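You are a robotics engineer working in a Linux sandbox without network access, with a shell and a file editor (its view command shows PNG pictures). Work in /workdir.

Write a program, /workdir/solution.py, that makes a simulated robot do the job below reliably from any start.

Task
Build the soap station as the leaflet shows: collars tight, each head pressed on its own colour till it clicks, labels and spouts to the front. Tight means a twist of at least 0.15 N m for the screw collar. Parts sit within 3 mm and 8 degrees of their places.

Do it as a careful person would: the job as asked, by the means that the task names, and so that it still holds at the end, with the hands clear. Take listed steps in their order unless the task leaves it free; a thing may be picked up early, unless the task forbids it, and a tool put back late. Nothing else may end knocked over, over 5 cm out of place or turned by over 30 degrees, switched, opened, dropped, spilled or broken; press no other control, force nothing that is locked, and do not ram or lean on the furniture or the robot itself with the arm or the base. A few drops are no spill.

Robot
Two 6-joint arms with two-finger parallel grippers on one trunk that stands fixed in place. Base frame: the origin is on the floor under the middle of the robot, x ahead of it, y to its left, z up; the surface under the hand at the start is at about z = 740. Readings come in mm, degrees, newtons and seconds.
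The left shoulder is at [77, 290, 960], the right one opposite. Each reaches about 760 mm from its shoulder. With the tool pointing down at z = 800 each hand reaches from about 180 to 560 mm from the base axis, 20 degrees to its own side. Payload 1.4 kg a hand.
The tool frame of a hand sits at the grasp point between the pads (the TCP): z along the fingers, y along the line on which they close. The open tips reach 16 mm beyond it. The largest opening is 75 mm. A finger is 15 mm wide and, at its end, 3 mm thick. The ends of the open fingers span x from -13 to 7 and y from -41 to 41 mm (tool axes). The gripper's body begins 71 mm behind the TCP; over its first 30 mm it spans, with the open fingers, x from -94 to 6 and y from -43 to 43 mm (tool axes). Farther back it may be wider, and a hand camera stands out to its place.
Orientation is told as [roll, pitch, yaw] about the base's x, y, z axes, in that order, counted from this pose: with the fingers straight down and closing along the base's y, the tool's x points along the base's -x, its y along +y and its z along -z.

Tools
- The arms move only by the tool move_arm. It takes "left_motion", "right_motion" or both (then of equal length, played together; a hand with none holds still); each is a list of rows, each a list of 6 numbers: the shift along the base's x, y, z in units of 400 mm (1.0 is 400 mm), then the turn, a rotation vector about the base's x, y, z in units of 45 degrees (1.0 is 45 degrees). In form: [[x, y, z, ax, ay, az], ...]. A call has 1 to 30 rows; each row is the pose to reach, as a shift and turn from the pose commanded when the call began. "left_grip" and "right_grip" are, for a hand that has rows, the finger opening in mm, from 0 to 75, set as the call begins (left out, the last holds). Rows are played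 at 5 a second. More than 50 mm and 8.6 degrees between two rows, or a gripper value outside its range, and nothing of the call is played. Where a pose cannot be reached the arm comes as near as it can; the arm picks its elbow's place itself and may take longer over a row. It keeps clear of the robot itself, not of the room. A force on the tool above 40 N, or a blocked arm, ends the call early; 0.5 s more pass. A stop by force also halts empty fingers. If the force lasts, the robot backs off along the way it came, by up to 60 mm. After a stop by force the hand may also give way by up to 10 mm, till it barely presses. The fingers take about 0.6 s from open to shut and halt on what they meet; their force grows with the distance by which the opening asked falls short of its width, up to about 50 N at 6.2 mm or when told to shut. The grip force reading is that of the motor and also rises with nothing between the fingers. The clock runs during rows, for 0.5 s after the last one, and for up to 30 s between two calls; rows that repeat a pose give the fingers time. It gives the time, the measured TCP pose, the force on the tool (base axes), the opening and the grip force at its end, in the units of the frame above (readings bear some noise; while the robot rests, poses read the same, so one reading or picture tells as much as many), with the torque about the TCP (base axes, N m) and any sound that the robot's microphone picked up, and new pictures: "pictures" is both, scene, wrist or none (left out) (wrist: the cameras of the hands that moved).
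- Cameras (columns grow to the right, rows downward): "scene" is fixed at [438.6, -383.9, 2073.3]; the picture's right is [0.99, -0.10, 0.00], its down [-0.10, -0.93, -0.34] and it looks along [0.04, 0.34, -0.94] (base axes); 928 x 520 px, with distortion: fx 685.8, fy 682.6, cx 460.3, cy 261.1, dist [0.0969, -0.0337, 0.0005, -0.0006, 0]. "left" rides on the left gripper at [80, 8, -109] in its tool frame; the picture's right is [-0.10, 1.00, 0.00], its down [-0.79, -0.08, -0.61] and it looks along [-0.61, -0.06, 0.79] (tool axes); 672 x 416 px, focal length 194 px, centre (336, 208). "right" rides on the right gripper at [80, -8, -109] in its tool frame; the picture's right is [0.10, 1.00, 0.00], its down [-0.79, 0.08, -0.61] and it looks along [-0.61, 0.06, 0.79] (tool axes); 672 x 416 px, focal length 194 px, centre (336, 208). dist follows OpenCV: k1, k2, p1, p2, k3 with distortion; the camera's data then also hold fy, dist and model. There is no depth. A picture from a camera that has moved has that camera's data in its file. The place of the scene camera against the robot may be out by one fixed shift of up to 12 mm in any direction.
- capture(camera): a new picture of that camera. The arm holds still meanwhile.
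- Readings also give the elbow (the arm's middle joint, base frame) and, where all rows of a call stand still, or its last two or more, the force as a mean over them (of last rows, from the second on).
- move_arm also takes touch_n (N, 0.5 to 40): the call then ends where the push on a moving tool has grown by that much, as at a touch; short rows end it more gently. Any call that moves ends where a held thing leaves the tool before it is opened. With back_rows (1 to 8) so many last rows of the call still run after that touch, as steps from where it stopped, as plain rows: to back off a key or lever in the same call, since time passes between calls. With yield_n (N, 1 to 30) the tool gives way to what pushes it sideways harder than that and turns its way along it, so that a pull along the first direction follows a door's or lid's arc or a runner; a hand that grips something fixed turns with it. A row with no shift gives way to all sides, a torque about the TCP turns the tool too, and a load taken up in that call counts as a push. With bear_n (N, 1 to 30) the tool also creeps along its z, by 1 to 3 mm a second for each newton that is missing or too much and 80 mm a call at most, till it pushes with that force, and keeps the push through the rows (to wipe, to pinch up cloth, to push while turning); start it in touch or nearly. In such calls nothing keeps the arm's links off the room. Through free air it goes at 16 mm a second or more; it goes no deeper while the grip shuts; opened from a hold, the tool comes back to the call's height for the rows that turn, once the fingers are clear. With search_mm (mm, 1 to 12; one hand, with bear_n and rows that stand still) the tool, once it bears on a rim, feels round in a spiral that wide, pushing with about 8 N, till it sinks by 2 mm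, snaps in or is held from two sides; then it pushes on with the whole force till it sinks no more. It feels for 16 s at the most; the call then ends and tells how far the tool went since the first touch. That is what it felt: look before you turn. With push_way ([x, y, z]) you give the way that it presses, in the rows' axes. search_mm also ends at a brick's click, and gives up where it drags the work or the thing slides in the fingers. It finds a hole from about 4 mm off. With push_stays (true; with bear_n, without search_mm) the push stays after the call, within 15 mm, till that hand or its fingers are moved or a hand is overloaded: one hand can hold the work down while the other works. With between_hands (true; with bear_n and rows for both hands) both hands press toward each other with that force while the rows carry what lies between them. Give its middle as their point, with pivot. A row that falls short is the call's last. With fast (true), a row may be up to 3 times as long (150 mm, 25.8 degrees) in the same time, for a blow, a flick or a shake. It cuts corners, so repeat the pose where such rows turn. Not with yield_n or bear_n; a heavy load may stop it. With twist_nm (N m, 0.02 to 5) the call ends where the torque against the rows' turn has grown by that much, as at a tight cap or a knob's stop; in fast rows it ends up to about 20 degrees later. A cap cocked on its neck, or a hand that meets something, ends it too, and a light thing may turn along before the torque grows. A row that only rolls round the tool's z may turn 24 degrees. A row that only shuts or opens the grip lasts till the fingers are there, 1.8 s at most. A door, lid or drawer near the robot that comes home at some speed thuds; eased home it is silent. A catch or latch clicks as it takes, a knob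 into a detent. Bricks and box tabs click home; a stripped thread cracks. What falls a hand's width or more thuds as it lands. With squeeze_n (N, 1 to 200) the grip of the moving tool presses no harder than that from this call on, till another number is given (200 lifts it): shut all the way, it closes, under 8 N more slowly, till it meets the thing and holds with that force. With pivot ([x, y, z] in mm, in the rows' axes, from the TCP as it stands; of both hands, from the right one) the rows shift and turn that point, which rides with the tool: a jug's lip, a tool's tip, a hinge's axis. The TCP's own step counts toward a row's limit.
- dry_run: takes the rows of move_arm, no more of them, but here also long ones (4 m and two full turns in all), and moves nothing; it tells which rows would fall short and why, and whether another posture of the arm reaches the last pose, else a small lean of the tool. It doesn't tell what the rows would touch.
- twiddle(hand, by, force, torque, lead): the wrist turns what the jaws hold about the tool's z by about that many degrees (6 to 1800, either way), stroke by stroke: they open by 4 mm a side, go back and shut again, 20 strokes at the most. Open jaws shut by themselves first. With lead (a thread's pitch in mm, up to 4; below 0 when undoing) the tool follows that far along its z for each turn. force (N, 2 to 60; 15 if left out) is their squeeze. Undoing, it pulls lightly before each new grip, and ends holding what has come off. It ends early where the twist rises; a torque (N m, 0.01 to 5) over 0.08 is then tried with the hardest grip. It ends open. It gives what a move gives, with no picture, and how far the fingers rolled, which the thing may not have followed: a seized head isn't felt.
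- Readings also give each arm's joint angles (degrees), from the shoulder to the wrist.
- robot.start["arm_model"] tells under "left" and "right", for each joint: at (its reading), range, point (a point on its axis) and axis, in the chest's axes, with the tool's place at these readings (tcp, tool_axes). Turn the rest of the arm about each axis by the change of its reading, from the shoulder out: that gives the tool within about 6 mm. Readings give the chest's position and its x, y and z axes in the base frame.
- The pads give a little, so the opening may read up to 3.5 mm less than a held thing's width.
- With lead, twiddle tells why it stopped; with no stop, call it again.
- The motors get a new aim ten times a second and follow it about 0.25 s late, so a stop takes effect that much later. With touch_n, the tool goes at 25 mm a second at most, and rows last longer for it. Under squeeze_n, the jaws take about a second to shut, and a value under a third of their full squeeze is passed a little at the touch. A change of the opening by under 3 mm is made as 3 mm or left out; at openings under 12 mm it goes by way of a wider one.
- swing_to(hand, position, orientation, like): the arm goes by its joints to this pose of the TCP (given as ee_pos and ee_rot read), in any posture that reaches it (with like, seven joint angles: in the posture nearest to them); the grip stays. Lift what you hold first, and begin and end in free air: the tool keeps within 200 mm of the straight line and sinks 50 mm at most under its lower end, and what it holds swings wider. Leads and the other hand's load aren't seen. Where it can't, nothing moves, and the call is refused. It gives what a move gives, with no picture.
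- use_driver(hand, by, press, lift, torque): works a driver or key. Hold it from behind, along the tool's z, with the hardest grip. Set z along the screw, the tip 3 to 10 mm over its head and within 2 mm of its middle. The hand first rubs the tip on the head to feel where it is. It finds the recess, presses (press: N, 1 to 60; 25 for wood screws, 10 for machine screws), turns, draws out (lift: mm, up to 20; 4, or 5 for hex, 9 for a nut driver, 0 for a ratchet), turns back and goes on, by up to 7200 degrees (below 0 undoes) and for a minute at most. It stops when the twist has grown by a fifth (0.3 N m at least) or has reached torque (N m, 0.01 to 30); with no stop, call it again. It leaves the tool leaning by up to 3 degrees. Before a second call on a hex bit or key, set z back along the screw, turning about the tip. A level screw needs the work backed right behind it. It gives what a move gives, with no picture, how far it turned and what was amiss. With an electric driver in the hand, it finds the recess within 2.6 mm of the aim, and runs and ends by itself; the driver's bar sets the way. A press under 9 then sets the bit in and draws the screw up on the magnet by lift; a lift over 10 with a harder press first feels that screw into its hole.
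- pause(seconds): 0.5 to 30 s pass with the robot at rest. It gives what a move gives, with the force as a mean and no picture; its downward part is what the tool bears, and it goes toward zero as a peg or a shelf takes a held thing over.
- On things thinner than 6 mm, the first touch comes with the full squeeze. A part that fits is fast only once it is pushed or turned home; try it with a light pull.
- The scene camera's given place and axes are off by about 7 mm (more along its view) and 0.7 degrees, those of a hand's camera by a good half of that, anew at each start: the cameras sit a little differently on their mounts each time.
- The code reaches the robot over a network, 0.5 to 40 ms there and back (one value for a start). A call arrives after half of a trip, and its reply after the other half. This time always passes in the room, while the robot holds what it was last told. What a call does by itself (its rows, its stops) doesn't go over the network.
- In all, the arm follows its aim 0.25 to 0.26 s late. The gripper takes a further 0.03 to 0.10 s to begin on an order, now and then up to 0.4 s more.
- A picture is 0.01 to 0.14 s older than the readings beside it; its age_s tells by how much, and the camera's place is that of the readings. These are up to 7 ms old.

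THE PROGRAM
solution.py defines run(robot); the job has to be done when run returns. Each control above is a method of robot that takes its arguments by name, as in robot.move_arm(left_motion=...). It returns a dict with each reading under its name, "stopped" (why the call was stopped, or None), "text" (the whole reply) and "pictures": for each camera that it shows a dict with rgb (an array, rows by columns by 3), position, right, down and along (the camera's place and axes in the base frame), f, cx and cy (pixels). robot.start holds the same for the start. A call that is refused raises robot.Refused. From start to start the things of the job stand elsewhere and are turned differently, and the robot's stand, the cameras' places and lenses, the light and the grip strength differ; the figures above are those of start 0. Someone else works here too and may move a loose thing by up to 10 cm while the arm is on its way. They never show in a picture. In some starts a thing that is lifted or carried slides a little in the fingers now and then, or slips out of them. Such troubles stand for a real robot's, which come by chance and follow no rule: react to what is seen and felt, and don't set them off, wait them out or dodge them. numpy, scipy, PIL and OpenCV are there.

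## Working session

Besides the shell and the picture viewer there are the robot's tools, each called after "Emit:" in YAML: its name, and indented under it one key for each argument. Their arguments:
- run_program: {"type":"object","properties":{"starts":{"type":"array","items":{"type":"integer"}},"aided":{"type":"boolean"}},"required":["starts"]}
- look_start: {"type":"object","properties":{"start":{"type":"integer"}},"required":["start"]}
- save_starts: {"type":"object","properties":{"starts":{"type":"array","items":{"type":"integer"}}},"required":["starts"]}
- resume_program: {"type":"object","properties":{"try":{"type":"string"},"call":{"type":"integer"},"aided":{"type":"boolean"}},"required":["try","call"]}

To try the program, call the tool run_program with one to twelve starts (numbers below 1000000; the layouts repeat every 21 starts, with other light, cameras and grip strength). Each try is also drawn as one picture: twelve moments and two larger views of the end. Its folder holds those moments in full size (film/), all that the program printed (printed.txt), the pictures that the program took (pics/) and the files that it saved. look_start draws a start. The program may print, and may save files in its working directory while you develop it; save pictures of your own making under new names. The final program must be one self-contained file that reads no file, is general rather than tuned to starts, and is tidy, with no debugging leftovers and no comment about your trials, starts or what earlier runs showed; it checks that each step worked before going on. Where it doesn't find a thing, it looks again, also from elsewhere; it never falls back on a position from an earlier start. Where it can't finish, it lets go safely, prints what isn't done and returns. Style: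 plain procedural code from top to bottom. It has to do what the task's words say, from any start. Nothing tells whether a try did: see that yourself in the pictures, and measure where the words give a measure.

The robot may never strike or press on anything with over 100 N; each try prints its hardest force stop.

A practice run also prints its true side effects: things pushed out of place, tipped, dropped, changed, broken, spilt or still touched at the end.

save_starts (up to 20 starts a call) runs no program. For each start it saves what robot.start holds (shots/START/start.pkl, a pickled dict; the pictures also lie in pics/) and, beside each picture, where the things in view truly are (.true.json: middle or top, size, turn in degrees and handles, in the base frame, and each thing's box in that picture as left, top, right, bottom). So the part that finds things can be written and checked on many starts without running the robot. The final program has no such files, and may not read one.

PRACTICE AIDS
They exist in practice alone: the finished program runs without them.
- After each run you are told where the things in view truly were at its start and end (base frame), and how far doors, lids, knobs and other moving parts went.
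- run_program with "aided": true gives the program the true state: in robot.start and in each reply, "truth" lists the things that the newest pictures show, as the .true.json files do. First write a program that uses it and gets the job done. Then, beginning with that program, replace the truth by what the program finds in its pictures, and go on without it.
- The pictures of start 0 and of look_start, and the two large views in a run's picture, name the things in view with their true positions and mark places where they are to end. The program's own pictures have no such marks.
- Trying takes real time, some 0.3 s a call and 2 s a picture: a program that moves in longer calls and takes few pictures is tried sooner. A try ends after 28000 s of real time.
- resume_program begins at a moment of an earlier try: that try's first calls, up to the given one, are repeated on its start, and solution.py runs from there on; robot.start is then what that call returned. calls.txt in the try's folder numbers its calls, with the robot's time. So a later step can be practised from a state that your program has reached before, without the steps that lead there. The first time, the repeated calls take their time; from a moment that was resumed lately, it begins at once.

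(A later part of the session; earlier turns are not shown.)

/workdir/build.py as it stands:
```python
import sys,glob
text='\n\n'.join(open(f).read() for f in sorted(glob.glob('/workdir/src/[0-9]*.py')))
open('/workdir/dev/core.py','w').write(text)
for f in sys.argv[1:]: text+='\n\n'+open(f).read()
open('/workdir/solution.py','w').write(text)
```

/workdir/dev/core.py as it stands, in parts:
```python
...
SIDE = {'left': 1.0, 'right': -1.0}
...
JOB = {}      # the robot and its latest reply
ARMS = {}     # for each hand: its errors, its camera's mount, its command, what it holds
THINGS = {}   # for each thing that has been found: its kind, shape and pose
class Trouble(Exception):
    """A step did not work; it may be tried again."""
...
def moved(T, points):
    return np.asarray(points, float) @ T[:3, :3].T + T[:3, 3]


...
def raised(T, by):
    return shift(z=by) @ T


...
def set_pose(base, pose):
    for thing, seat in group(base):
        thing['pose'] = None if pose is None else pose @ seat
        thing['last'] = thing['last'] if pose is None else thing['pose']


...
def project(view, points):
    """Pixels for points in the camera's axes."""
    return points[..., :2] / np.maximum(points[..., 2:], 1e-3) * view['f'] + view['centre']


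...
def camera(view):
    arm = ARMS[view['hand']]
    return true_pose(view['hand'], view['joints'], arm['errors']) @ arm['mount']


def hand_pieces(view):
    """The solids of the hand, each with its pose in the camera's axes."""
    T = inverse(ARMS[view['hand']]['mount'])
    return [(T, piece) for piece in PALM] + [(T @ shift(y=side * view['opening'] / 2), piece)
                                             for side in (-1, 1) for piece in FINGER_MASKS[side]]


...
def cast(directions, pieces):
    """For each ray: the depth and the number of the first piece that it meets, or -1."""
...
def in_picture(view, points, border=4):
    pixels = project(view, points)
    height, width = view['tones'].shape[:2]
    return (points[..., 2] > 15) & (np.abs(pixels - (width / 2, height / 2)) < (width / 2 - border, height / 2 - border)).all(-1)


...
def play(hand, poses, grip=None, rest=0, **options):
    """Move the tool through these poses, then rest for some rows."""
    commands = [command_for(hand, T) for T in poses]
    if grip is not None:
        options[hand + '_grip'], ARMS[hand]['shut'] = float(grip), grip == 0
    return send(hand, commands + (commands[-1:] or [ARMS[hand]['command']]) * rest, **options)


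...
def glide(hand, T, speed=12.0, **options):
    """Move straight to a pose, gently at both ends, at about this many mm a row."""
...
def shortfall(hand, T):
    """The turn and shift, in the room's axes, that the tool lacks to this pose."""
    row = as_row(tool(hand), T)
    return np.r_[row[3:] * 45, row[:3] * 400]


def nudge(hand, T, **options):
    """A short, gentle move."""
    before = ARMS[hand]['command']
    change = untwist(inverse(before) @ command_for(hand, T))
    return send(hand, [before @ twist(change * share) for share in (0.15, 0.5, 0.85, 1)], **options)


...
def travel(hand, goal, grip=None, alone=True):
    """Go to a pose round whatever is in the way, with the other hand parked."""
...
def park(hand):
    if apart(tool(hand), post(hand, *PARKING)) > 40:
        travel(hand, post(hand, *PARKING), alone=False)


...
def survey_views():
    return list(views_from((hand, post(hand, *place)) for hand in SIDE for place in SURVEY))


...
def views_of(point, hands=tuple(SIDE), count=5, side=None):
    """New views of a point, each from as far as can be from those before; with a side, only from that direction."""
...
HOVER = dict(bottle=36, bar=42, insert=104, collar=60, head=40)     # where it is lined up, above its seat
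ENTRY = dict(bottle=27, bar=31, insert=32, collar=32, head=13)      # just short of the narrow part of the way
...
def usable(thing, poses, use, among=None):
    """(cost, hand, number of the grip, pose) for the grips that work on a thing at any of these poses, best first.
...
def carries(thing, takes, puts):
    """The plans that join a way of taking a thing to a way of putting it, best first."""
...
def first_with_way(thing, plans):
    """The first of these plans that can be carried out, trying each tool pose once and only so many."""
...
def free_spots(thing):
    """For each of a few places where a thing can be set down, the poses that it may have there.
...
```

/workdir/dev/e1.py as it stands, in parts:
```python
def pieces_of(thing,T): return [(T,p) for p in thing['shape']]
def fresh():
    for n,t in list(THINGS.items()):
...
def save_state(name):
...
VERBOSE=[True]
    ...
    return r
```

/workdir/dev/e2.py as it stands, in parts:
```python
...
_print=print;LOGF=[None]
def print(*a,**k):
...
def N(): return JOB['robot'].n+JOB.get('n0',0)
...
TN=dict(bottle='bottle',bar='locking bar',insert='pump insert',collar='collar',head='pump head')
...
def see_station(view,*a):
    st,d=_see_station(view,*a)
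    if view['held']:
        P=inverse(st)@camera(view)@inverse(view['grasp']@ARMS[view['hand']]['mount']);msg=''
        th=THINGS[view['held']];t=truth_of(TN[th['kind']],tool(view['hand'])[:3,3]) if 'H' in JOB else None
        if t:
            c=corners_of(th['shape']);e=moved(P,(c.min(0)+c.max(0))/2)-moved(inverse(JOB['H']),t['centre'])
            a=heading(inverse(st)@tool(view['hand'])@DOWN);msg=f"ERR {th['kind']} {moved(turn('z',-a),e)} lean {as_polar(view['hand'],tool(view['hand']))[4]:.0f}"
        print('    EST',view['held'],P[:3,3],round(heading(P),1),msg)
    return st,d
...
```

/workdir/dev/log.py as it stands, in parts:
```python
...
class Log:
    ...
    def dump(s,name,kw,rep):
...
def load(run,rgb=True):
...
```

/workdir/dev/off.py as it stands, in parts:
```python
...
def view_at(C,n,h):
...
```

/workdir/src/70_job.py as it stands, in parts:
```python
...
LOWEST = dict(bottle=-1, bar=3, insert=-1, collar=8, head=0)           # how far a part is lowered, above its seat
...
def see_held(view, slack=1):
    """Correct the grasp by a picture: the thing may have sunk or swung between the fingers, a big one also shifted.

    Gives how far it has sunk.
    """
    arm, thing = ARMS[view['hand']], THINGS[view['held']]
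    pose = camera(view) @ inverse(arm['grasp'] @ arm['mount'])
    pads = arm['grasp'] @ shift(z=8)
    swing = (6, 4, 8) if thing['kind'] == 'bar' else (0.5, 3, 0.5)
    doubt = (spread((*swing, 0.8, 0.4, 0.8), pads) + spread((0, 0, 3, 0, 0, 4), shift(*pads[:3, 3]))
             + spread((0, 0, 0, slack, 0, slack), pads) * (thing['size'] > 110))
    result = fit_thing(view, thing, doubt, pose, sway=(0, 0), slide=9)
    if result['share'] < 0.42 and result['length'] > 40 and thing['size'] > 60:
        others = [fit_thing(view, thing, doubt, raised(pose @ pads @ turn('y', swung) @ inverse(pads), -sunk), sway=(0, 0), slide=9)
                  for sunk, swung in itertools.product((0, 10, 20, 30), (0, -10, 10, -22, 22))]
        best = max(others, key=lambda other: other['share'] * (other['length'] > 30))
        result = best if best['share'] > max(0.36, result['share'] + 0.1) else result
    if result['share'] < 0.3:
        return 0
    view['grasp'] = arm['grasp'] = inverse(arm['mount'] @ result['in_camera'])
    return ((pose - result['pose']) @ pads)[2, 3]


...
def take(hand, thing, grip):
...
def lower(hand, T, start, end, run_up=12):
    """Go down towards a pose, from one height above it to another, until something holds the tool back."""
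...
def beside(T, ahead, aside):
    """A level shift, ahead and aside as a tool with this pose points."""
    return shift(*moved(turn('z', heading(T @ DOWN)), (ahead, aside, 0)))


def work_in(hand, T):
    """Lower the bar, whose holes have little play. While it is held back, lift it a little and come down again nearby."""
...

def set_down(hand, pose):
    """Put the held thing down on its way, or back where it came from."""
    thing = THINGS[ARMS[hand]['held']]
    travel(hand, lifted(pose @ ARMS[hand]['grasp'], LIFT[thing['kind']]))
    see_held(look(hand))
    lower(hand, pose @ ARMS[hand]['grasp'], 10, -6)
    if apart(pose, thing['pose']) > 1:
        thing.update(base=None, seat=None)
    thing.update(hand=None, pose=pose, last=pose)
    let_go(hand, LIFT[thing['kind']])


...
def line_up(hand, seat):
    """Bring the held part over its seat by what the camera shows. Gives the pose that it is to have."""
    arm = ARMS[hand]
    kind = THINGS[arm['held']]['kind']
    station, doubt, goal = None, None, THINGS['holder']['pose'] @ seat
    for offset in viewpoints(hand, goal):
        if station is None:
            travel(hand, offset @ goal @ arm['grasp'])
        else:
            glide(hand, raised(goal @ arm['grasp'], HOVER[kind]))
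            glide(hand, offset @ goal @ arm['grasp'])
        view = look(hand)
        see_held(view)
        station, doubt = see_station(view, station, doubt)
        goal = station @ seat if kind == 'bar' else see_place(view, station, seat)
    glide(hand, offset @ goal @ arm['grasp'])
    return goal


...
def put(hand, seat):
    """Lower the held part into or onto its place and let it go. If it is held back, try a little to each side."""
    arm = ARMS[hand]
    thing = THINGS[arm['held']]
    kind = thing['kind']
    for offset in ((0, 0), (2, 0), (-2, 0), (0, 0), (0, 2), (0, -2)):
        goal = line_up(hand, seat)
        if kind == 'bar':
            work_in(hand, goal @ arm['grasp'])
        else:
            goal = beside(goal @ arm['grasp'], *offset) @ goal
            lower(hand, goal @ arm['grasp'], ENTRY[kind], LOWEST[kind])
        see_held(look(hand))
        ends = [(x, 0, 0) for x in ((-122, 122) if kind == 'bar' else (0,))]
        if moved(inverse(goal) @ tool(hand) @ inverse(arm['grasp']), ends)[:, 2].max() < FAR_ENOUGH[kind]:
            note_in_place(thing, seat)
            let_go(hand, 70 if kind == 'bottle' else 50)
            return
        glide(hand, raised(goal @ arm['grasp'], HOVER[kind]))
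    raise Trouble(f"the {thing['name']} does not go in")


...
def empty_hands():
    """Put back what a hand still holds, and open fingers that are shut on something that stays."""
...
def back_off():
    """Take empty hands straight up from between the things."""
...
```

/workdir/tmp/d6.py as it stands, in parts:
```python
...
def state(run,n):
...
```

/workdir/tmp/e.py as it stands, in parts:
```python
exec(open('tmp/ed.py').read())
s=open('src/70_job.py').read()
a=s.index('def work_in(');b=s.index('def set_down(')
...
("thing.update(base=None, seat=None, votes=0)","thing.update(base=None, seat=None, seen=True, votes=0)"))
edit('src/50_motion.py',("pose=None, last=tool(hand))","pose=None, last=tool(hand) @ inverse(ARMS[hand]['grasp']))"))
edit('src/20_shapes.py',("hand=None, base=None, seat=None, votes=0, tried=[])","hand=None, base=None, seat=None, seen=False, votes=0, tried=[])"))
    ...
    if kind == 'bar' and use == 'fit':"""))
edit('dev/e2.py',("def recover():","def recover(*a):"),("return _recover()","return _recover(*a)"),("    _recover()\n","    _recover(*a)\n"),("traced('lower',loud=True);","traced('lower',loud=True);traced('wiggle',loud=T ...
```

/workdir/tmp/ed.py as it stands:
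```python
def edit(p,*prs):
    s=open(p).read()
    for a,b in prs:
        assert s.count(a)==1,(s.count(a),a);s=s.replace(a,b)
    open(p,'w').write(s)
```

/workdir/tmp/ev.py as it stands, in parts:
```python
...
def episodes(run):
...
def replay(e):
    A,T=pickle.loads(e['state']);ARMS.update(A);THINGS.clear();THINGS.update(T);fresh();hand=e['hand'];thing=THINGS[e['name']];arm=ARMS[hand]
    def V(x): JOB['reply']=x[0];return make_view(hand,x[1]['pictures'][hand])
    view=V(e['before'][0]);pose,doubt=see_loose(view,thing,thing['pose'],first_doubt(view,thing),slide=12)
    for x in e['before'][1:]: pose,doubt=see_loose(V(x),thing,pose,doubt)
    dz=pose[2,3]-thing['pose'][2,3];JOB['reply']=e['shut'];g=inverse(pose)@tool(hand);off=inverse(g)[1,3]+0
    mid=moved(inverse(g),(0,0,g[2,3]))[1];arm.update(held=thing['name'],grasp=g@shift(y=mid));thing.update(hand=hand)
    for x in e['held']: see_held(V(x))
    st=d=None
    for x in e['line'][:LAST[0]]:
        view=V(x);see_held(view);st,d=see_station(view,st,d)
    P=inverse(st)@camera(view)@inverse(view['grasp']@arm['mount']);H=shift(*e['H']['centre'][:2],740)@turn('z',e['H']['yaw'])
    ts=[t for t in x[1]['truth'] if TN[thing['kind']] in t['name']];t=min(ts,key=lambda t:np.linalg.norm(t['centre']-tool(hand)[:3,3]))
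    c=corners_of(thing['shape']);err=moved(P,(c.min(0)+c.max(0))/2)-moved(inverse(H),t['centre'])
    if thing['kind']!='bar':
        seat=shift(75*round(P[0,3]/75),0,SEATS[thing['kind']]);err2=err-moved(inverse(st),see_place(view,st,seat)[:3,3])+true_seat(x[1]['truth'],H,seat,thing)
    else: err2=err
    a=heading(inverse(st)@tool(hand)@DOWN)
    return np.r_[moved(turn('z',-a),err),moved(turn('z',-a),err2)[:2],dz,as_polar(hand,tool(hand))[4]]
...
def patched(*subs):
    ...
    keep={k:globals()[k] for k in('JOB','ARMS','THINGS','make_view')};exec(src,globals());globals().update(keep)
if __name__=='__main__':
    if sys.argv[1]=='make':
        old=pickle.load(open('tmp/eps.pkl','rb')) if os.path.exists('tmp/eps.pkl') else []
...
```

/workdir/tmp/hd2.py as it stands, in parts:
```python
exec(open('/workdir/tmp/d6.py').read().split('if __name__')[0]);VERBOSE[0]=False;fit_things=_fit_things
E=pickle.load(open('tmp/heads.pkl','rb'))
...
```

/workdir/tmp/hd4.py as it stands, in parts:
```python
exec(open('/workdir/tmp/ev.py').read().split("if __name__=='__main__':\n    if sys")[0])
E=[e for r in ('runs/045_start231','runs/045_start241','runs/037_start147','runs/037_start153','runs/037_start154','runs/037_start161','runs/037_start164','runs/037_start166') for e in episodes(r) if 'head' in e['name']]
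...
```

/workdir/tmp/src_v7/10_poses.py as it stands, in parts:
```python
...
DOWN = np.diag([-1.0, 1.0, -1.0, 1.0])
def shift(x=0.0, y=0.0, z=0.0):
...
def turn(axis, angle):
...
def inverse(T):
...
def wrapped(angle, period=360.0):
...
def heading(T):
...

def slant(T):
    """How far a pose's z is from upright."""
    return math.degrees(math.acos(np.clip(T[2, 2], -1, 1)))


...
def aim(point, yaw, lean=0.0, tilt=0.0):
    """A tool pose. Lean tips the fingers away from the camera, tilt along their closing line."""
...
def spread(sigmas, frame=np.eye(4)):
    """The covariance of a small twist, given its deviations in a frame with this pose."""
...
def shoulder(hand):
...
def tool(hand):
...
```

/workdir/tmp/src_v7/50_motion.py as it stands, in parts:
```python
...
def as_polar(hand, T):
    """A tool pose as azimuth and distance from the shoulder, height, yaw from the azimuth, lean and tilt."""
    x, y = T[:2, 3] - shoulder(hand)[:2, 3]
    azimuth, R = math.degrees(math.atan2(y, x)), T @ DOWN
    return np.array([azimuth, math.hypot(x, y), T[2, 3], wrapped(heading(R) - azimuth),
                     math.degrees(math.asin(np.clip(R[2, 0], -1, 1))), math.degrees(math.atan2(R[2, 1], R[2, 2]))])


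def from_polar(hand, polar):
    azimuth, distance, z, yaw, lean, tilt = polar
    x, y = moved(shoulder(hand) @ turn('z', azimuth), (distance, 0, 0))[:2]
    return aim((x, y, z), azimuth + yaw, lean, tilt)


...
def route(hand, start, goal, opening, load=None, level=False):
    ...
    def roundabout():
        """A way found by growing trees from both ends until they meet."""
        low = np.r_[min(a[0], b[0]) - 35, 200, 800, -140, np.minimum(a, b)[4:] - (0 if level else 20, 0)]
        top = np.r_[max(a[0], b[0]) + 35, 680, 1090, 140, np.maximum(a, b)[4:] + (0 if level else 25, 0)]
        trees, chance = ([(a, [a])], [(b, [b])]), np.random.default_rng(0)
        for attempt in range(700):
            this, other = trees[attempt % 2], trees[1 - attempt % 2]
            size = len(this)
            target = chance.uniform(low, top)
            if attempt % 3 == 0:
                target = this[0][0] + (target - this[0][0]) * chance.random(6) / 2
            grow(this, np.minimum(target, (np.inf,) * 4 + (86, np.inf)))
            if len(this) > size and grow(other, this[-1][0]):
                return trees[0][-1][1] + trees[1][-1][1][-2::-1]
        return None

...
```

View /workdir/tmp/m.jpg

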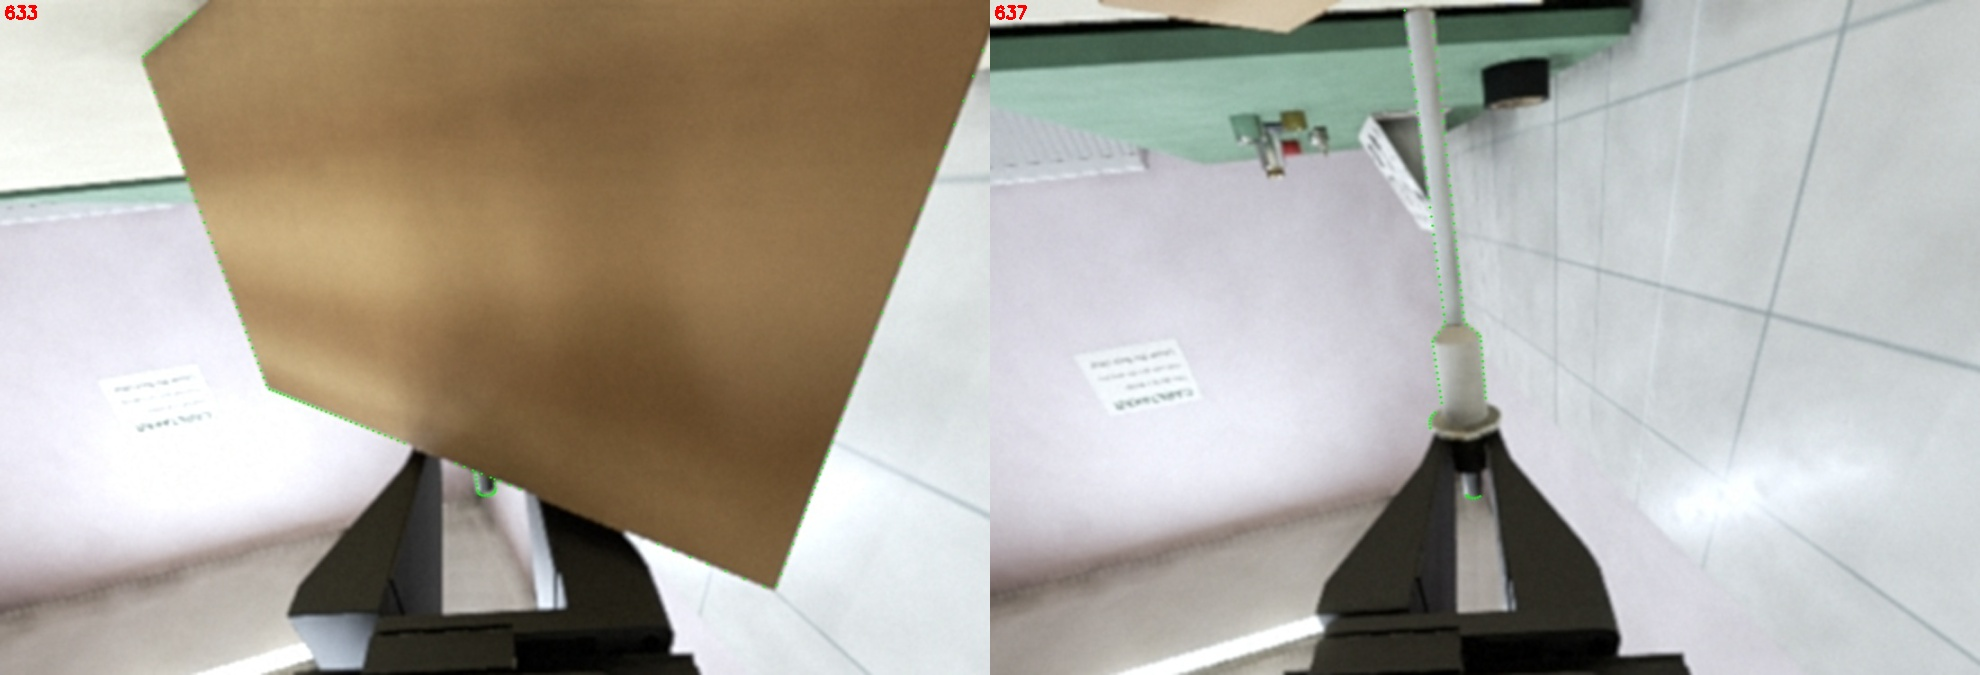

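```bash
cd /workdir; n=0; for r in runs/02[3-9]*/ runs/03*/ runs/04[56]*/; do f=$r/log.txt; [ -f $f ] || f=$r/printed.txt; [ -f $f ] || continue; n=$((n+1)); grep -H -E "left the tool|slipped|slid down|no longer" $f | cut -c6-140; done; echo $n runs; grep -H "op 1[12]\.[0-9]" runs/046_start250/log.txt | awk '{for(i=1;i<=NF;i++) if($i=="op") print $2,$(i+1)}' | awk '{if($2!=p) print; p=$2}' | head
```

```text
023_start16//printed.txt:Trouble: the teal head is no longer where it was
023_start9//printed.txt:Trouble: the teal head is no longer where it was
027_start68//log.txt:Trouble: the holder is no longer where it was
027_start68//log.txt:Trouble: the bar is no longer where it was
027_start73//log.txt:Trouble: the holder is no longer where it was
027_start77//log.txt:Trouble: the holder is no longer where it was
027_start77//log.txt:Trouble: the bar is no longer where it was
027_start81//log.txt:Trouble: the bar is no longer where it was
027_start81//log.txt:Trouble: the bar is no longer where it was
027_start81//log.txt:Trouble: the holder is no longer where it was
030_start102//log.txt:Trouble: the teal head is no longer where it was
030_start84//log.txt:Trouble: the teal head is no longer where it was
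030_start91//log.txt:      267 z 161.0 lag [0. 0. 0.] yaw -74 F [-0.4, -0.1, 0.0] Mz -0.02 op 0.0 stopped in row 6 (left hand): the hel
030_start91//log.txt:Trouble: the left hand was stopped: stopped in row 6 (left hand): the held thing left the tool; the commanded pose
030_start94//log.txt:      151 z 135.8 lag [0. 0. 0.] yaw 32 F [0.3, -0.9, 1.0] Mz 0.08 op 32.3 stopped in row 7 (left hand): the held 
030_start94//log.txt:Trouble: the left hand was stopped: stopped in row 7 (left hand): the held thing left the tool; the commanded pose
030_start94//log.txt:Trouble: the teal bottle is no longer where it was
030_start94//log.txt:Trouble: the bar is no longer where it was
030_start94//log.txt:Trouble: the bar is no longer where it was
032_start106//log.txt:Trouble: the bar is no longer where it was
032_start106//log.txt:Trouble: the bar is no longer where it was
032_start111//log.txt:Trouble: the orange bottle is no longer where it was
032_start111//log.txt:Trouble: the bar is no longer where it was
032_start111//log.txt:Trouble: the bar is no longer where it was
032_start111//log.txt:Trouble: the holder is no longer where it was
032_start117//log.txt:Trouble: the bar is no longer where it was
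032_start117//log.txt:Trouble: the bar is no longer where it was
033_start135//log.txt:Trouble: the holder is no longer where it was
033_start135//log.txt:      214 z 131.2 lag [0. 0. 0.] yaw 69 F [-0.5, -1.1, 0.2] Mz -0.01 op 15.0 stopped in row 7 (left hand): the he
033_start135//log.txt:Trouble: the orange bottle slipped out of the fingers
033_start138//log.txt:Trouble: the collar 3 is no longer where it was
033_start141//log.txt:Trouble: the holder is no longer where it was
033_start141//log.txt:Trouble: the holder is no longer where it was
033_start142//log.txt:Trouble: the holder is no longer where it was
033_start143//log.txt:Trouble: the purple bottle is no longer where it was
033_start143//log.txt:      265 z 96.0 lag [0. 0. 0.] yaw 76 F [1.0, 0.6, -2.2] Mz 0.02 op 36.6 stopped in row 8 (left hand): the held 
033_start143//log.txt:Trouble: the purple bottle slipped out of the fingers
033_start143//log.txt:Trouble: the holder is no longer where it was
033_start146//log.txt:Trouble: the holder is no longer where it was
033_start146//log.txt:Trouble: the holder is no longer where it was
037_start153//log.txt:Trouble: the teal bottle has slid down in the fingers
037_start153//log.txt:Trouble: the collar 1 is no longer where it was
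038_start224//printed.txt:Trouble: the bar slipped out of the fingers
038_start229//printed.txt:Trouble: the collar 3 is no longer where it was
039_start210//log.txt:Trouble: the bar is no longer where it was
039_start210//log.txt:Trouble: the holder is no longer where it was
045_start231//log.txt:Trouble: the holder is no longer where it was
045_start234//log.txt:      80 z 138.4 lag [0. 0. 0.] yaw 40 F [-1.1, 1.5, -0.4] Mz 0.04 op 24.6 stopped in row 9 (left hand): the held
045_start234//log.txt:Trouble: the teal bottle slipped out of the fingers
045_start234//log.txt:Trouble: the holder is no longer where it was
046_start231//log.txt:Trouble: the holder is no longer where it was
046_start234//log.txt:      977 z 171.5 lag [0. 0. 0.] yaw 63 F [-1.1, -0.5, -1.6] Mz 0.04 op 0.0 stopped in row 5 (left hand): the hel
046_start234//log.txt:Trouble: the purple head slipped out of the fingers
046_start250//log.txt:Trouble: the holder is no longer where it was
60 runs
442 11.9
489 11.8
647 12.0
```

```bash
cd /workdir; python - <<'EOF'
exec(open('tmp/ed.py').read())
edit('src/50_motion.py',('''    """A tool pose as azimuth and distance from the shoulder, height, yaw from the azimuth, lean and tilt."""
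    x, y = T[:2, 3] - shoulder(hand)[:2, 3]
    azimuth, R = math.degrees(math.atan2(y, x)), T @ DOWN
    return np.array([azimuth, math.hypot(x, y), T[2, 3], wrapped(heading(R) - azimuth),
                     math.degrees(math.asin(np.clip(R[2, 0], -1, 1))), math.degrees(math.atan2(R[2, 1], R[2, 2]))])
''','''    """A tool pose as azimuth and distance from the shoulder, height, yaw from the azimuth, lean and the closing line's slope."""
    x, y = T[:2, 3] - shoulder(hand)[:2, 3]
    azimuth = math.degrees(math.atan2(y, x))
    return np.array([azimuth, math.hypot(x, y), T[2, 3], wrapped(yaw_of(T) - azimuth),
                     math.degrees(math.atan2(-T[2, 0], -T[2, 2])), math.degrees(math.asin(np.clip(T[2, 1], -1, 1)))])
'''),('''    azimuth, distance, z, yaw, lean, tilt = polar
''','''    azimuth, distance, z, yaw, lean, slope = polar
'''),('''    return aim((x, y, z), azimuth + yaw, lean, tilt)
''','''    return shift(x, y, z) @ turn('z', azimuth + yaw) @ turn('x', slope) @ aim((0, 0, 0), 0, lean)
'''),("(np.inf,) * 4 + (86, np.inf)","(np.inf,) * 4 + (95, np.inf)"))
edit('src/10_poses.py',('''def slant(T):''','''def yaw_of(T):
    """Which way a tool faces, told by its closing line, which stays level however far it leans."""
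    return math.degrees(math.atan2(-T[0, 1], T[1, 1]))


def slant(T):'''))
edit('src/70_job.py',("turn('z', heading(T @ DOWN))","turn('z', yaw_of(T))"))
for f,a,b in (('tmp/ev.py',"a=heading(inverse(st)@tool(hand)@DOWN)","a=yaw_of(inverse(st)@tool(hand))"),('dev/e2.py',"a=heading(inverse(st)@tool(view['hand'])@DOWN)","a=yaw_of(inverse(st)@tool(view['hand']))")): edit(f,(a,b))
EOF
python build.py dev/aid.py dev/e1.py dev/e2.py
cat > tmp/in1.py <<'EOF'
exec(open('/workdir/tmp/ev.py').read().split("if __name__=='__main__':\n    if sys")[0])
T=from_polar('left',np.array([10,400,900,30,92,5.]));print(as_polar('left',T),np.abs(from_polar('left',np.array([0,400,900,30,40,0.]))-aim((460,300,900),30,40)).max())
E=[e for r in ('033_start145','037_start147','037_start166','045_start210','045_start231','046_start231','046_start250','037_start161','037_start153','037_start154','037_start164','045_start241','046_start234') for e in episodes('runs/'+r) if 'insert' in e['name']]
pickle.dump(E,open('tmp/ins.pkl','wb'));print(len(E))
EOF
python tmp/in1.py
cat > tmp/in2.py <<'EOF'
exec(open('/workdir/tmp/ev.py').read().split("if __name__=='__main__':\n    if sys")[0])
E=pickle.load(open('tmp/ins.pkl','rb'));fresh=lambda:None
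def table():
    R=[]
    for e in E:
        r=[]
        for LAST[0] in (1,9):
            try: r+=list(replay(e)[[0,1,2,6]])
            except Trouble: r+=[99]*4
        R.append(r)
    return np.array(R)
key="(thing['size'] > 110))"
out=[table()]
for s in (1.5,3,5):
    patched((key,key+f"+spread((0,0,0,0,0,{s}),pads)*(thing['kind']=='insert' and slack==1 and not view.get('x'))"));out.append(table())
for i,e in enumerate(E):
    if out[0][i,3]>55: print(e['run'][5:],e['n'],'%.0f'%out[0][i,3],*[o[i,[0,4,5]] for o in out])
lo=out[0][:,3]<55
for o in out: print('low lean',o[lo].mean(0),o[lo].std(0))
EOF
time python tmp/in2.py
```

```text
[ 10. 400. 900.  30.  92.   5.] 0.0
39Traceback (most recent call last):
  File "/workdir/tmp/in2.py", line 13, in <module>
    out=[table()]
         ~~~~~^^
  File "/workdir/tmp/in2.py", line 8, in table
    try: r+=list(replay(e)[[0,1,2,6]])
                 ~~~~~~^^^
  File "<string>", line 40, in replay
  File "<string>", line 1757, in see_station
  File "<string>", line 593, in fit_things
ValueError: matmul: Input operand 1 does not have enough dimensions (has 0, gufunc core with signature (n?,k),(k,m?)->(n?,m?) requires 1)

real	0m9.895s
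user	0m9.494s
sys	0m0.552s
```

```bash
cd /workdir; sed -i "s/;fresh=lambda:None/;fresh=lambda:None;E=[e for e in E if pickle.loads(e['state'])[1]['holder']['pose'] is not None]/" tmp/in2.py; time python tmp/in2.py
```

```text
033_start145 228 80 [-2.1 -0.2  0.7] [-0.6  1.7  0.5] [0.2 2.5 0.5] [0.8 2.9 0.4]
033_start145 271 86 [2.4 1.3 0.6] [3.  2.7 0.7] [3.5 3.8 0.8] [3.8 4.1 0.8]
033_start145 316 86 [-5.  -0.7  0.1] [-4.7 -0.2  0.1] [-4.   0.5  0. ] [-3.4  0.5  0. ]
037_start147 225 70 [-1.   3.8  0.1] [-0.7  4.1  0.1] [-0.5  4.1  0.1] [-0.5  4.   0.1]
037_start147 268 79 [ 1.9  2.8 -0.2] [ 1.5  2.6 -0.2] [ 1.1  2.7 -0.2] [ 1.   2.7 -0.2]
037_start147 314 85 [ 0.9  2.4 -0.4] [ 1.3  3.1 -0.4] [ 1.6  3.4 -0.3] [ 1.6  3.5 -0.3]
037_start166 232 86 [-3.  -0.2  1.1] [-2.3  0.9  1.1] [-2.   1.5  1.1] [-1.3  2.1  1.1]
037_start166 277 86 [2.  1.5 0.6] [2.6 2.9 0.7] [3.  3.3 0.7] [3.3 3.6 0.7]
037_start166 324 86 [-2.6 -0.6 -0. ] [-2.4  0.4  0. ] [-1.9  1.4  0.1] [-1.7  1.9  0.1]
045_start210 222 70 [-1.3  1.8  0.3] [-1.   1.8  0.3] [-0.9  1.6  0.3] [-0.8  1.4  0.3]
045_start210 265 79 [ 0.3  1.1 -1.1] [ 2.1  2.7 -0.9] [ 2.8  3.2 -0.9] [ 3.   3.3 -0.9]
045_start210 311 85 [ 1.5  0.6 -1. ] [ 0.8  0.5 -1.1] [ 1.   0.6 -1. ] [ 0.9  0.7 -1. ]
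045_start231 323 70 [-1.7  1.3  0.1] [-1.3  1.2  0.1] [-1.2  1.   0.1] [-1.1  0.7  0.1]
045_start231 366 80 [-2.1 -2.5 -0.3] [-1.3 -1.  -0.2] [-0.3  0.3 -0.1] [-0.1  0.6 -0.1]
045_start231 412 87 [3.7 4.4 0.4] [3.3 4.5 0.4] [3.  4.9 0.4] [2.9 5.1 0.4]
046_start231 334 70 [1.1 2.9 0.5] [1.3 3.3 0.5] [1.4 3.3 0.5] [1.5 3.3 0.5]
046_start231 378 79 [-0.6  4.4  0.2] [0.8 5.8 0.3] [1.5 6.1 0.3] [1.8 6.2 0.3]
046_start231 425 86 [0.6 1.8 0.3] [0.8 2.8 0.4] [1.1 3.3 0.4] [1.3 3.6 0.5]
046_start250 417 84 [-4.  -0.5  1. ] [-2.6  1.5  0.9] [-1.8  2.7  0.8] [-1.4  3.3  0.8]
046_start250 462 87 [-1.4  3.8  1.5] [0.4 5.8 1.6] [1.3 6.5 1.6] [1.8 6.7 1.6]
037_start161 339 60 [ 0.1 -0.6 -0.4] [ 0.1 -0.9 -0.5] [ 0.2 -1.2 -0.5] [ 0.3 -1.2 -0.5]
low lean [ 0.4 -0.3 -0.3 42.2  0.3 -0.2 -1.  42.6] [1.3 0.7 1.6 7.2 1.1 0.6 0.6 7.5]
low lean [ 0.5 -0.3 -0.3 42.2  0.5 -0.2 -1.1 42.6] [1.3 0.7 1.5 7.2 1.  0.6 0.6 7.5]
low lean [ 0.6 -0.3 -0.4 42.2  0.6 -0.2 -1.1 42.6] [1.3 0.7 1.5 7.2 1.  0.6 0.6 7.5]
low lean [ 0.6 -0.2 -0.4 42.2  0.7 -0.2 -1.2 42.6] [1.3 0.7 1.5 7.2 1.  0.6 0.7 7.5]
real	1m18.392s
user	1m16.844s
sys	0m2.350s
```

```bash
cd /workdir; python - <<'EOF'
exec(open('tmp/ed.py').read())
edit('src/70_job.py',('''def set_down(hand, pose):
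''','''def feel_in(hand, T, start, end):
    """Lower an insert from one height above a pose to another. While it is held back, come down again nearby.

    Its distance from the camera is least sure. Gives the shift that let it in.
    """
    for offset in ((0, 0), (-4, 0), (4, 0), (0, -3), (0, 3), (-8, 0), (8, 0)):
        lower(hand, beside(T, *offset) @ T, start, end, 6)
        if -shortfall(hand, T)[5] < end + 9:
            return beside(T, *offset)
        nudge(hand, raised(beside(T, *offset) @ T, start + 4))
    glide(hand, raised(T, HOVER['insert']))
    raise Trouble(f"the {ARMS[hand]['held']} does not go in")


def set_down(hand, pose):
'''),('''            glide(hand, raised(goal @ arm['grasp'], HOVER[kind]))
            glide(hand, offset @ goal @ arm['grasp'])
''','''            glide(hand, raised(goal @ arm['grasp'], HOVER[kind]))
            if kind == 'insert':
                goal = feel_in(hand, goal @ arm['grasp'], 97, 81) @ goal
            glide(hand, offset @ goal @ arm['grasp'])
'''),('''            work_in(hand, goal @ arm['grasp'])
        else:
''','''            work_in(hand, goal @ arm['grasp'])
        elif kind == 'insert':
            feel_in(hand, goal @ arm['grasp'], ENTRY[kind], LOWEST[kind])
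        else:
'''))
EOF
cat dev/x.py | head -30; cat > dev/x1.py <<'EOF'
def EXPERIMENT(robot):
    "drop small parts from a carry and see how they land"
    VERBOSE[0]=False;rng=np.random.default_rng(1)
    def truth(kind,near):
        ts=[]
        for c in ('scene',): ts+=robot.capture(camera=c).get('truth',[])
        ts=[t for t in ts if TN[kind] in t['name'] and not any(o['kind']==kind and o['pose'] is not None and o['hand'] is None and math.dist(o['pose'][:2,3],t['centre'][:2])<22 for o in THINGS.values())]
        return min(ts,key=lambda t:math.dist(t['centre'][:2],near[:2])) if ts else None
    live=[n for n,t in THINGS.items() if t['kind'] in('collar','head')]
    for rnd in range(5):
      for name in list(live):
        thing=THINGS[name]
        try:
            thing['tried']=[];takes=usable(thing,[thing['pose']],'take');spots=free_spots(thing)
            plan=first_with_way(thing,carries(thing,takes,usable(thing,spots[0]+spots[1],'leave',takes)))
            if not plan: live.remove(name);_print(name,'no plan');continue
            hand=plan['hand'];take(hand,thing,plan['grip']);T=raised(plan['goal']@ARMS[hand]['grasp'],rng.uniform(110,170))
            travel(hand,shift(-30)@T);op=JOB['reply'][hand+'_opening']+4;ARMS[hand].update(held=None,grasp=None)
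            play(hand,[shift(x-30)@T@turn('z',x/5) for x in(15,30,45,60,75,90)],grip=op,rest=5,may_stop=True)
            thing.update(hand=None,pose=None);park(hand);t=truth(thing['kind'],T[:3,3])
            _print(N(),name,'from',round(T[2,3]-740),t and (t['centre'],t['tilt'],t['yaw'],t['foot_top_z'],round(math.dist(t['centre'][:2],T[:2,3]))),flush=True)
            if t is None: live.remove(name);continue
            P=shift(*t['centre'][:2],740)@turn('z',t['yaw'])@shift(y=13.2*(thing['kind']=='head' and t['tilt']<10));set_pose(thing,P)
            if t['tilt']>10: live.remove(name)
        except Trouble as e: _print(name,e);live.remove(name);back_off();empty_hands()
    _print(N(),'survey');survey_views()
    for t in list(THINGS.values()):
        if t['kind'] in('collar','head') and t['name'] not in live and t['pose'] is not None: _print(N(),t['name']);list(views_of((*t['pose'][:2,3],760),count=3))
    pickle.dump((ARMS,THINGS,{},JOB['places']),open(f'state_{N():04d}.pkl','wb'));_print(N())
EOF
ls runs/046_start234/state* | head -2; python build.py dev/aid.py dev/e1.py dev/e2.py dev/x1.py; echo '{"try":"runs/046_start234","call":63}' > tmp/resume.json
```

```text
traced('wiggle',loud=True)
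_lw=lower;_wg=wiggle;SEQ=[]
def lower(hand,T,*a):
    _lw(hand,T,*a);SEQ.append(f'L{-shortfall(hand,T)[5]:.0f}')
def wiggle(hand,T):
    _wg(hand,T);SEQ.append(f'w{-shortfall(hand,T)[5]:.0f}')
def EXPERIMENT(robot):
    holder=THINGS['holder'];seat=shift(0,0,SEATS['bar']);thing=THINGS['bar']
    plan=plan_carry(thing,holder['pose']@seat);hand=plan['hand'];take(hand,thing,plan['grip'])
    seat=inverse(holder['pose'])@plan['goal'];arm=ARMS[hand]
    for dx,dy,da in [(0,0,0),(-1,1,0),(-2,0,0),(0,2,0),(0,0,1),(0,0,-1),(2,2,.5),(3,-2,-.5),(4,0,0),(0,-3.5,0)]:
        goal=line_up(hand,seat)@shift(dx,dy)@turn('z',da);SEQ.clear()
        lower(hand,goal@arm['grasp'],ENTRY['bar'],LOWEST['bar'])
        work_in(hand,goal@arm['grasp'])
        see_held(look(hand));b=truth_of('locking bar',(0,0,0));h=truth_of('station holder',(0,0,0))
        P=inverse(goal)@tool(hand)@inverse(arm['grasp'])
        _print('TRY',(dx,dy,da),' '.join(SEQ),'after',b['foot_top_z'][0]-740,b['tilt'],'est ends',moved(P,[(-122,0,0),(122,0,0)])[:,2],'lean',round(as_polar(hand,tool(hand))[4]),'holder',h['centre'][:2],h['yaw'],flush=True)
        glide(hand,raised(tool(hand),35),6)
runs/046_start234/state_0063.pkl
runs/046_start234/state_0101.pkl
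```

Emit:
resume_program:
  try: "runs/046_start234"
  call: 63
  aided: true

```text
start 234: the program crashed; ended at 248 s after 75 calls; force stops 0; side effects: none; picture: runs/047_start234/film.png
truly, at the start (base frame, mm): soap station holder middle [439.0, -32.0, 799.0], turned 72.0 degrees; locking bar middle [570.0, -50.0, 757.0], turned -90.0 degrees; soap bottle middle [595.0, 186.0, 799.0], turned -100.0 degrees; pump insert middle [640.0, -260.0, 808.0], turned -102.0 degrees; lotion bottle middle [651.0, 54.0, 799.0], turned 68.0 degrees; pump insert middle [628.0, -319.0, 808.0], turned -102.0 degrees; gel bottle middle [239.0, 215.0, 799.0], turned -109.0 degrees; pump insert middle [616.0, -377.0, 808.0], turned -102.0 degrees; screw collar middle [372.0, -231.0, 749.0], turned 165.0 degrees; pump head middle [467.0, 152.0, 749.0], turned -103.0 degrees; screw collar middle [467.0, -300.0, 749.0], turned -83.0 degrees; pump head middle [512.0, 222.0, 749.0], turned -105.0 degrees; screw collar middle [361.0, -325.0, 749.0], turned -77.0 degrees; pump head middle [382.0, 312.0, 749.0], turned 141.0 degrees
truly, at the end (base frame, mm): 
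81 purple head from 165 ([285.0, 174.0, 750.0], 79, 51.0, [729.0, 771.0], 81)
99 orange head from 189 ([346.0, 185.0, 749.0], 180, 41.0, [740.0, 758.0], 117)
117 teal head from 140 ([519.0, 359.0, 749.0], 180, 41.0, [740.0, 758.0], 116)
135 collar 1 from 188 None
Traceback (most recent call last):
  File "solution.py", line 2245, in run
    if 'EXPERIMENT' in globals(): return EXPERIMENT(robot)
                                         ~~~~~~~~~~^^^^^^^
  File "solution.py", line 2265, in EXPERIMENT
    hand=plan['hand'];take(hand,thing,plan['grip']);T=raised(plan['goal']@ARMS[hand]['grasp'],rng.uniform(110,170))
                      ~~~~^^^^^^^^^^^^^^^^^^^^^^^^^
  File "solution.py", line 2206, in g
    try: return f(*a,**k)
                ~^^^^^^^^
  File "solution.py", line 1671, in take
    take_stock(view, thing['pose'][:3, 3])
    ~~~~~~~~~~^^^^^^^^^^^^^^^^^^^^^^^^^^^^
  File "solution.py", line 2206, in g
    try: return f(*a,**k)
                ~^^^^^^^^
  File "solution.py", line 1594, in take_stock
    if math.dist(thing['pose'][:2, 3], point[:2]) < thing['size'] + 130 and is_gone(view, thing):
                 ~~~~~~~~~~~~~^^^^^^^
TypeError: 'NoneType' object is not subscriptable
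```

```bash
cd /workdir; python - <<'EOF'
exec(open('tmp/ed.py').read())
edit('dev/x1.py',("for c in ('scene',): ts+=","park('left');park('right')\n        for c in ('scene','left','right'): ts+="),("if t is None: live.remove(name);continue","if t is None: live.remove(name);del THINGS[name];continue"))
EOF
python build.py dev/aid.py dev/e1.py dev/e2.py dev/x1.py
```

```text
(no output)
```

Emit:
resume_program:
  try: "runs/046_start234"
  call: 63
  aided: true

```text
start 234: the program ran to its end; ended at 440 s after 217 calls; force stops 0; side effects: none; picture: runs/048_start234/film.png
truly, at the start (base frame, mm): soap station holder middle [439.0, -32.0, 799.0], turned 72.0 degrees; locking bar middle [570.0, -50.0, 757.0], turned -90.0 degrees; soap bottle middle [595.0, 186.0, 799.0], turned -100.0 degrees; pump insert middle [640.0, -260.0, 808.0], turned -102.0 degrees; lotion bottle middle [651.0, 54.0, 799.0], turned 68.0 degrees; pump insert middle [628.0, -319.0, 808.0], turned -102.0 degrees; gel bottle middle [239.0, 215.0, 799.0], turned -109.0 degrees; pump insert middle [616.0, -377.0, 808.0], turned -102.0 degrees; screw collar middle [372.0, -231.0, 749.0], turned 165.0 degrees; pump head middle [467.0, 152.0, 749.0], turned -103.0 degrees; screw collar middle [467.0, -300.0, 749.0], turned -83.0 degrees; pump head middle [512.0, 222.0, 749.0], turned -105.0 degrees; screw collar middle [361.0, -325.0, 749.0], turned -77.0 degrees; pump head middle [382.0, 312.0, 749.0], turned 141.0 degrees
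truly, at the end (base frame, mm): 
83 purple head from 163 ([258.0, 99.0, 749.0], 0, -89.0, [740.0, 758.0], 60)
103 orange head from 190 ([365.0, 244.0, 749.0], 180, -133.0, [740.0, 758.0], 96)
123 teal head from 140 ([434.0, 205.0, 749.0], 180, 151.0, [740.0, 758.0], 57)
143 collar 1 from 188 None
163 collar 2 from 150 None
184 collar 3 from 156 None
206 purple head from 181 None
206 survey
260 orange head
270 teal head
280
```

```bash
cd /workdir; python - <<'EOF'
import sys;sys.path.insert(0,'dev')
from log import load
C=load('runs/048_start234',rgb=False)
seen={}
for n,name,kw,r in C:
    for t in r.get('truth',[]):
        if 'collar' in t['name'] or 'head' in t['name']:
            seen.setdefault((t['name'],tuple(round(x/8) for x in t['centre']),round(t['tilt']/10)),[]).append((n,t))
for k,v in seen.items():
    t=v[0][1]
    if t['centre'][2]<770: print(v[0][0],v[-1][0],len(v),t['name'],t['centre'],t['tilt'],t['yaw'],t['foot_top_z'])
for n,name,kw,r in C:
    if r.get('heard'): print(n,r['heard'],end='; ')
EOF
ls runs/048_start234/im | grep scene
```

```text
0 71 72 screw collar [372.0, -231.0, 749.0] 0 165.0 [740.0, 758.0]
0 11 12 pump head [467.0, 152.0, 749.0] 0 -103.0 [740.0, 758.0]
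0 75 76 screw collar [467.0, -300.0, 749.0] 0 -83.0 [740.0, 758.0]
0 31 32 pump head [512.0, 222.0, 749.0] 0 -105.0 [740.0, 758.0]
0 75 76 screw collar [361.0, -325.0, 749.0] 0 -77.0 [740.0, 758.0]
0 51 52 pump head [382.0, 312.0, 749.0] 0 141.0 [740.0, 758.0]
16 75 60 pump head [258.0, 99.0, 749.0] 0 -89.0 [740.0, 758.0]
36 75 40 pump head [365.0, 244.0, 749.0] 180 -133.0 [740.0, 758.0]
56 75 20 pump head [434.0, 205.0, 749.0] 180 151.0 [740.0, 758.0]
16 thud; 36 thud; 56 thud; 76 thud; 96 thud; 117 thud; 018_scene.png
038_scene.png
058_scene.png
078_scene.png
098_scene.png
119_scene.png
141_scene.png
```

View /workdir/runs/048_start234/film.png

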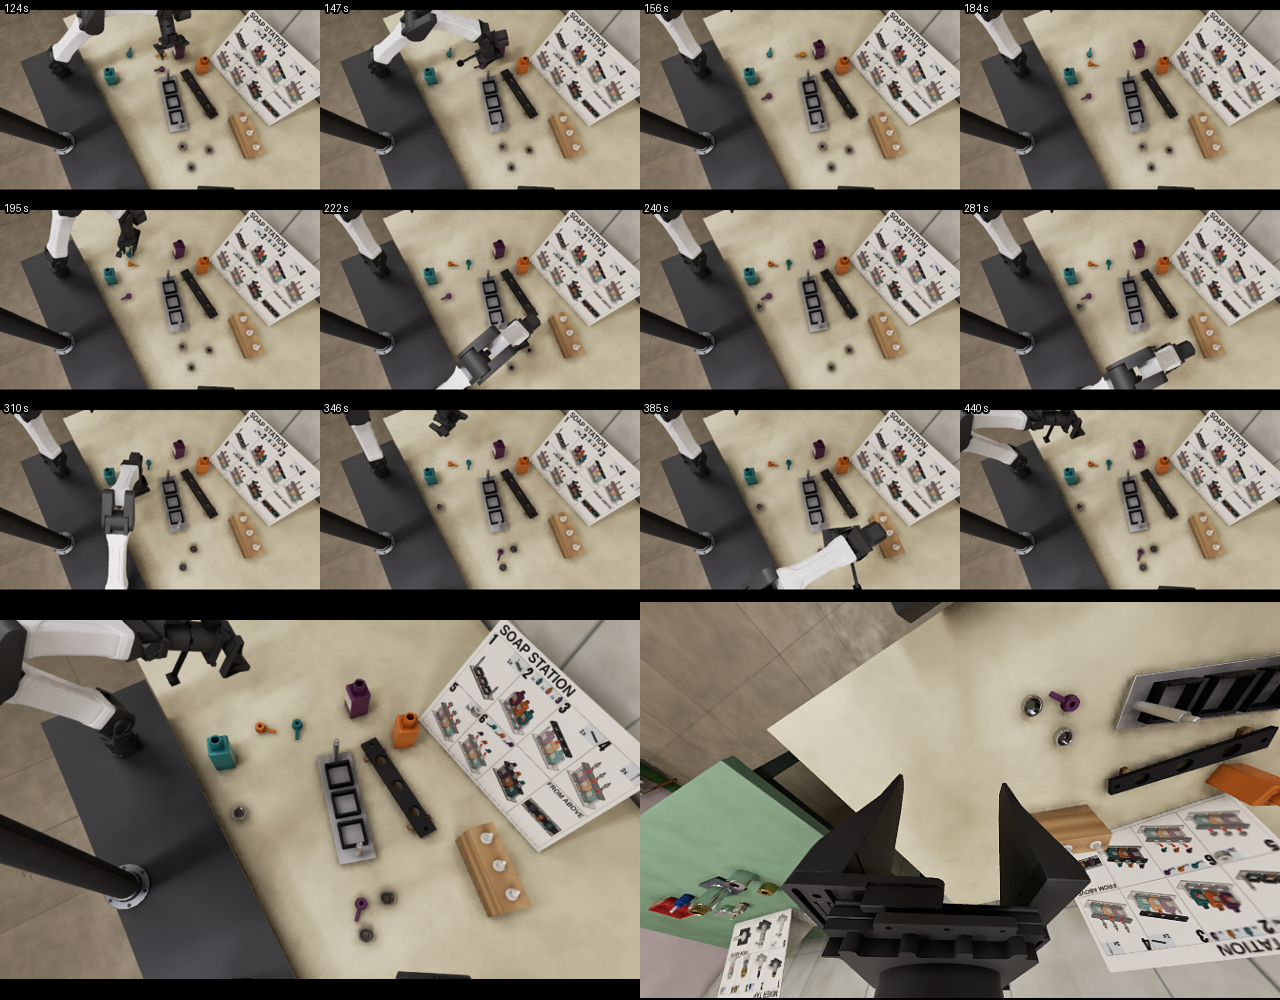

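```bash
cd /workdir; python - <<'EOF'
exec(open('/workdir/tmp/d6.py').read().split('if __name__')[0])
run='runs/048_start234';C=load(run);state(run,999)
print({n:(t['pose'][:3,3].round() if t['pose'] is not None else None) for n,t in THINGS.items() if t['kind'] in('head','collar')})
ims=[]
for pt in [(205,85,749),(400,-270,749),(345,-340,749),(365,244,749),(434,205,749)]:
    c=[]
    for n,name,kw,r in C:
        if n>142 and name=='capture' and kw['camera'] in SIDE:
            v=view_at(C,n,kw['camera']);p=moved(inverse(camera(v)),pt)
            if in_picture(v,p,30) and cast(p[None]/p[2],hand_pieces(v))[1][0]<0: c.append((p[2],n,v,project(v,p)))
    for z,n,v,u in sorted(c,key=lambda x:x[0])[:5]:
        im=cv2.getRectSubPix(np.ascontiguousarray(v['rgb'][:,:,::-1]),(110,110),tuple(map(float,u)));im=cv2.resize(im,None,fx=3,fy=3,interpolation=cv2.INTER_CUBIC);cv2.putText(im,f'{n} {z:.0f}',(5,20),0,.6,(0,0,255),2);ims.append(im)
    ims+=[np.zeros((330,330,3),np.uint8)]*(-len(ims)%5)
cv2.imwrite('tmp/m.jpg',np.vstack([np.hstack(ims[i:i+5]) for i in range(0,len(ims),5)]))
EOF
```

```text
{'orange head': array([365., 244., 740.]), 'teal head': array([434., 205., 740.])}
```

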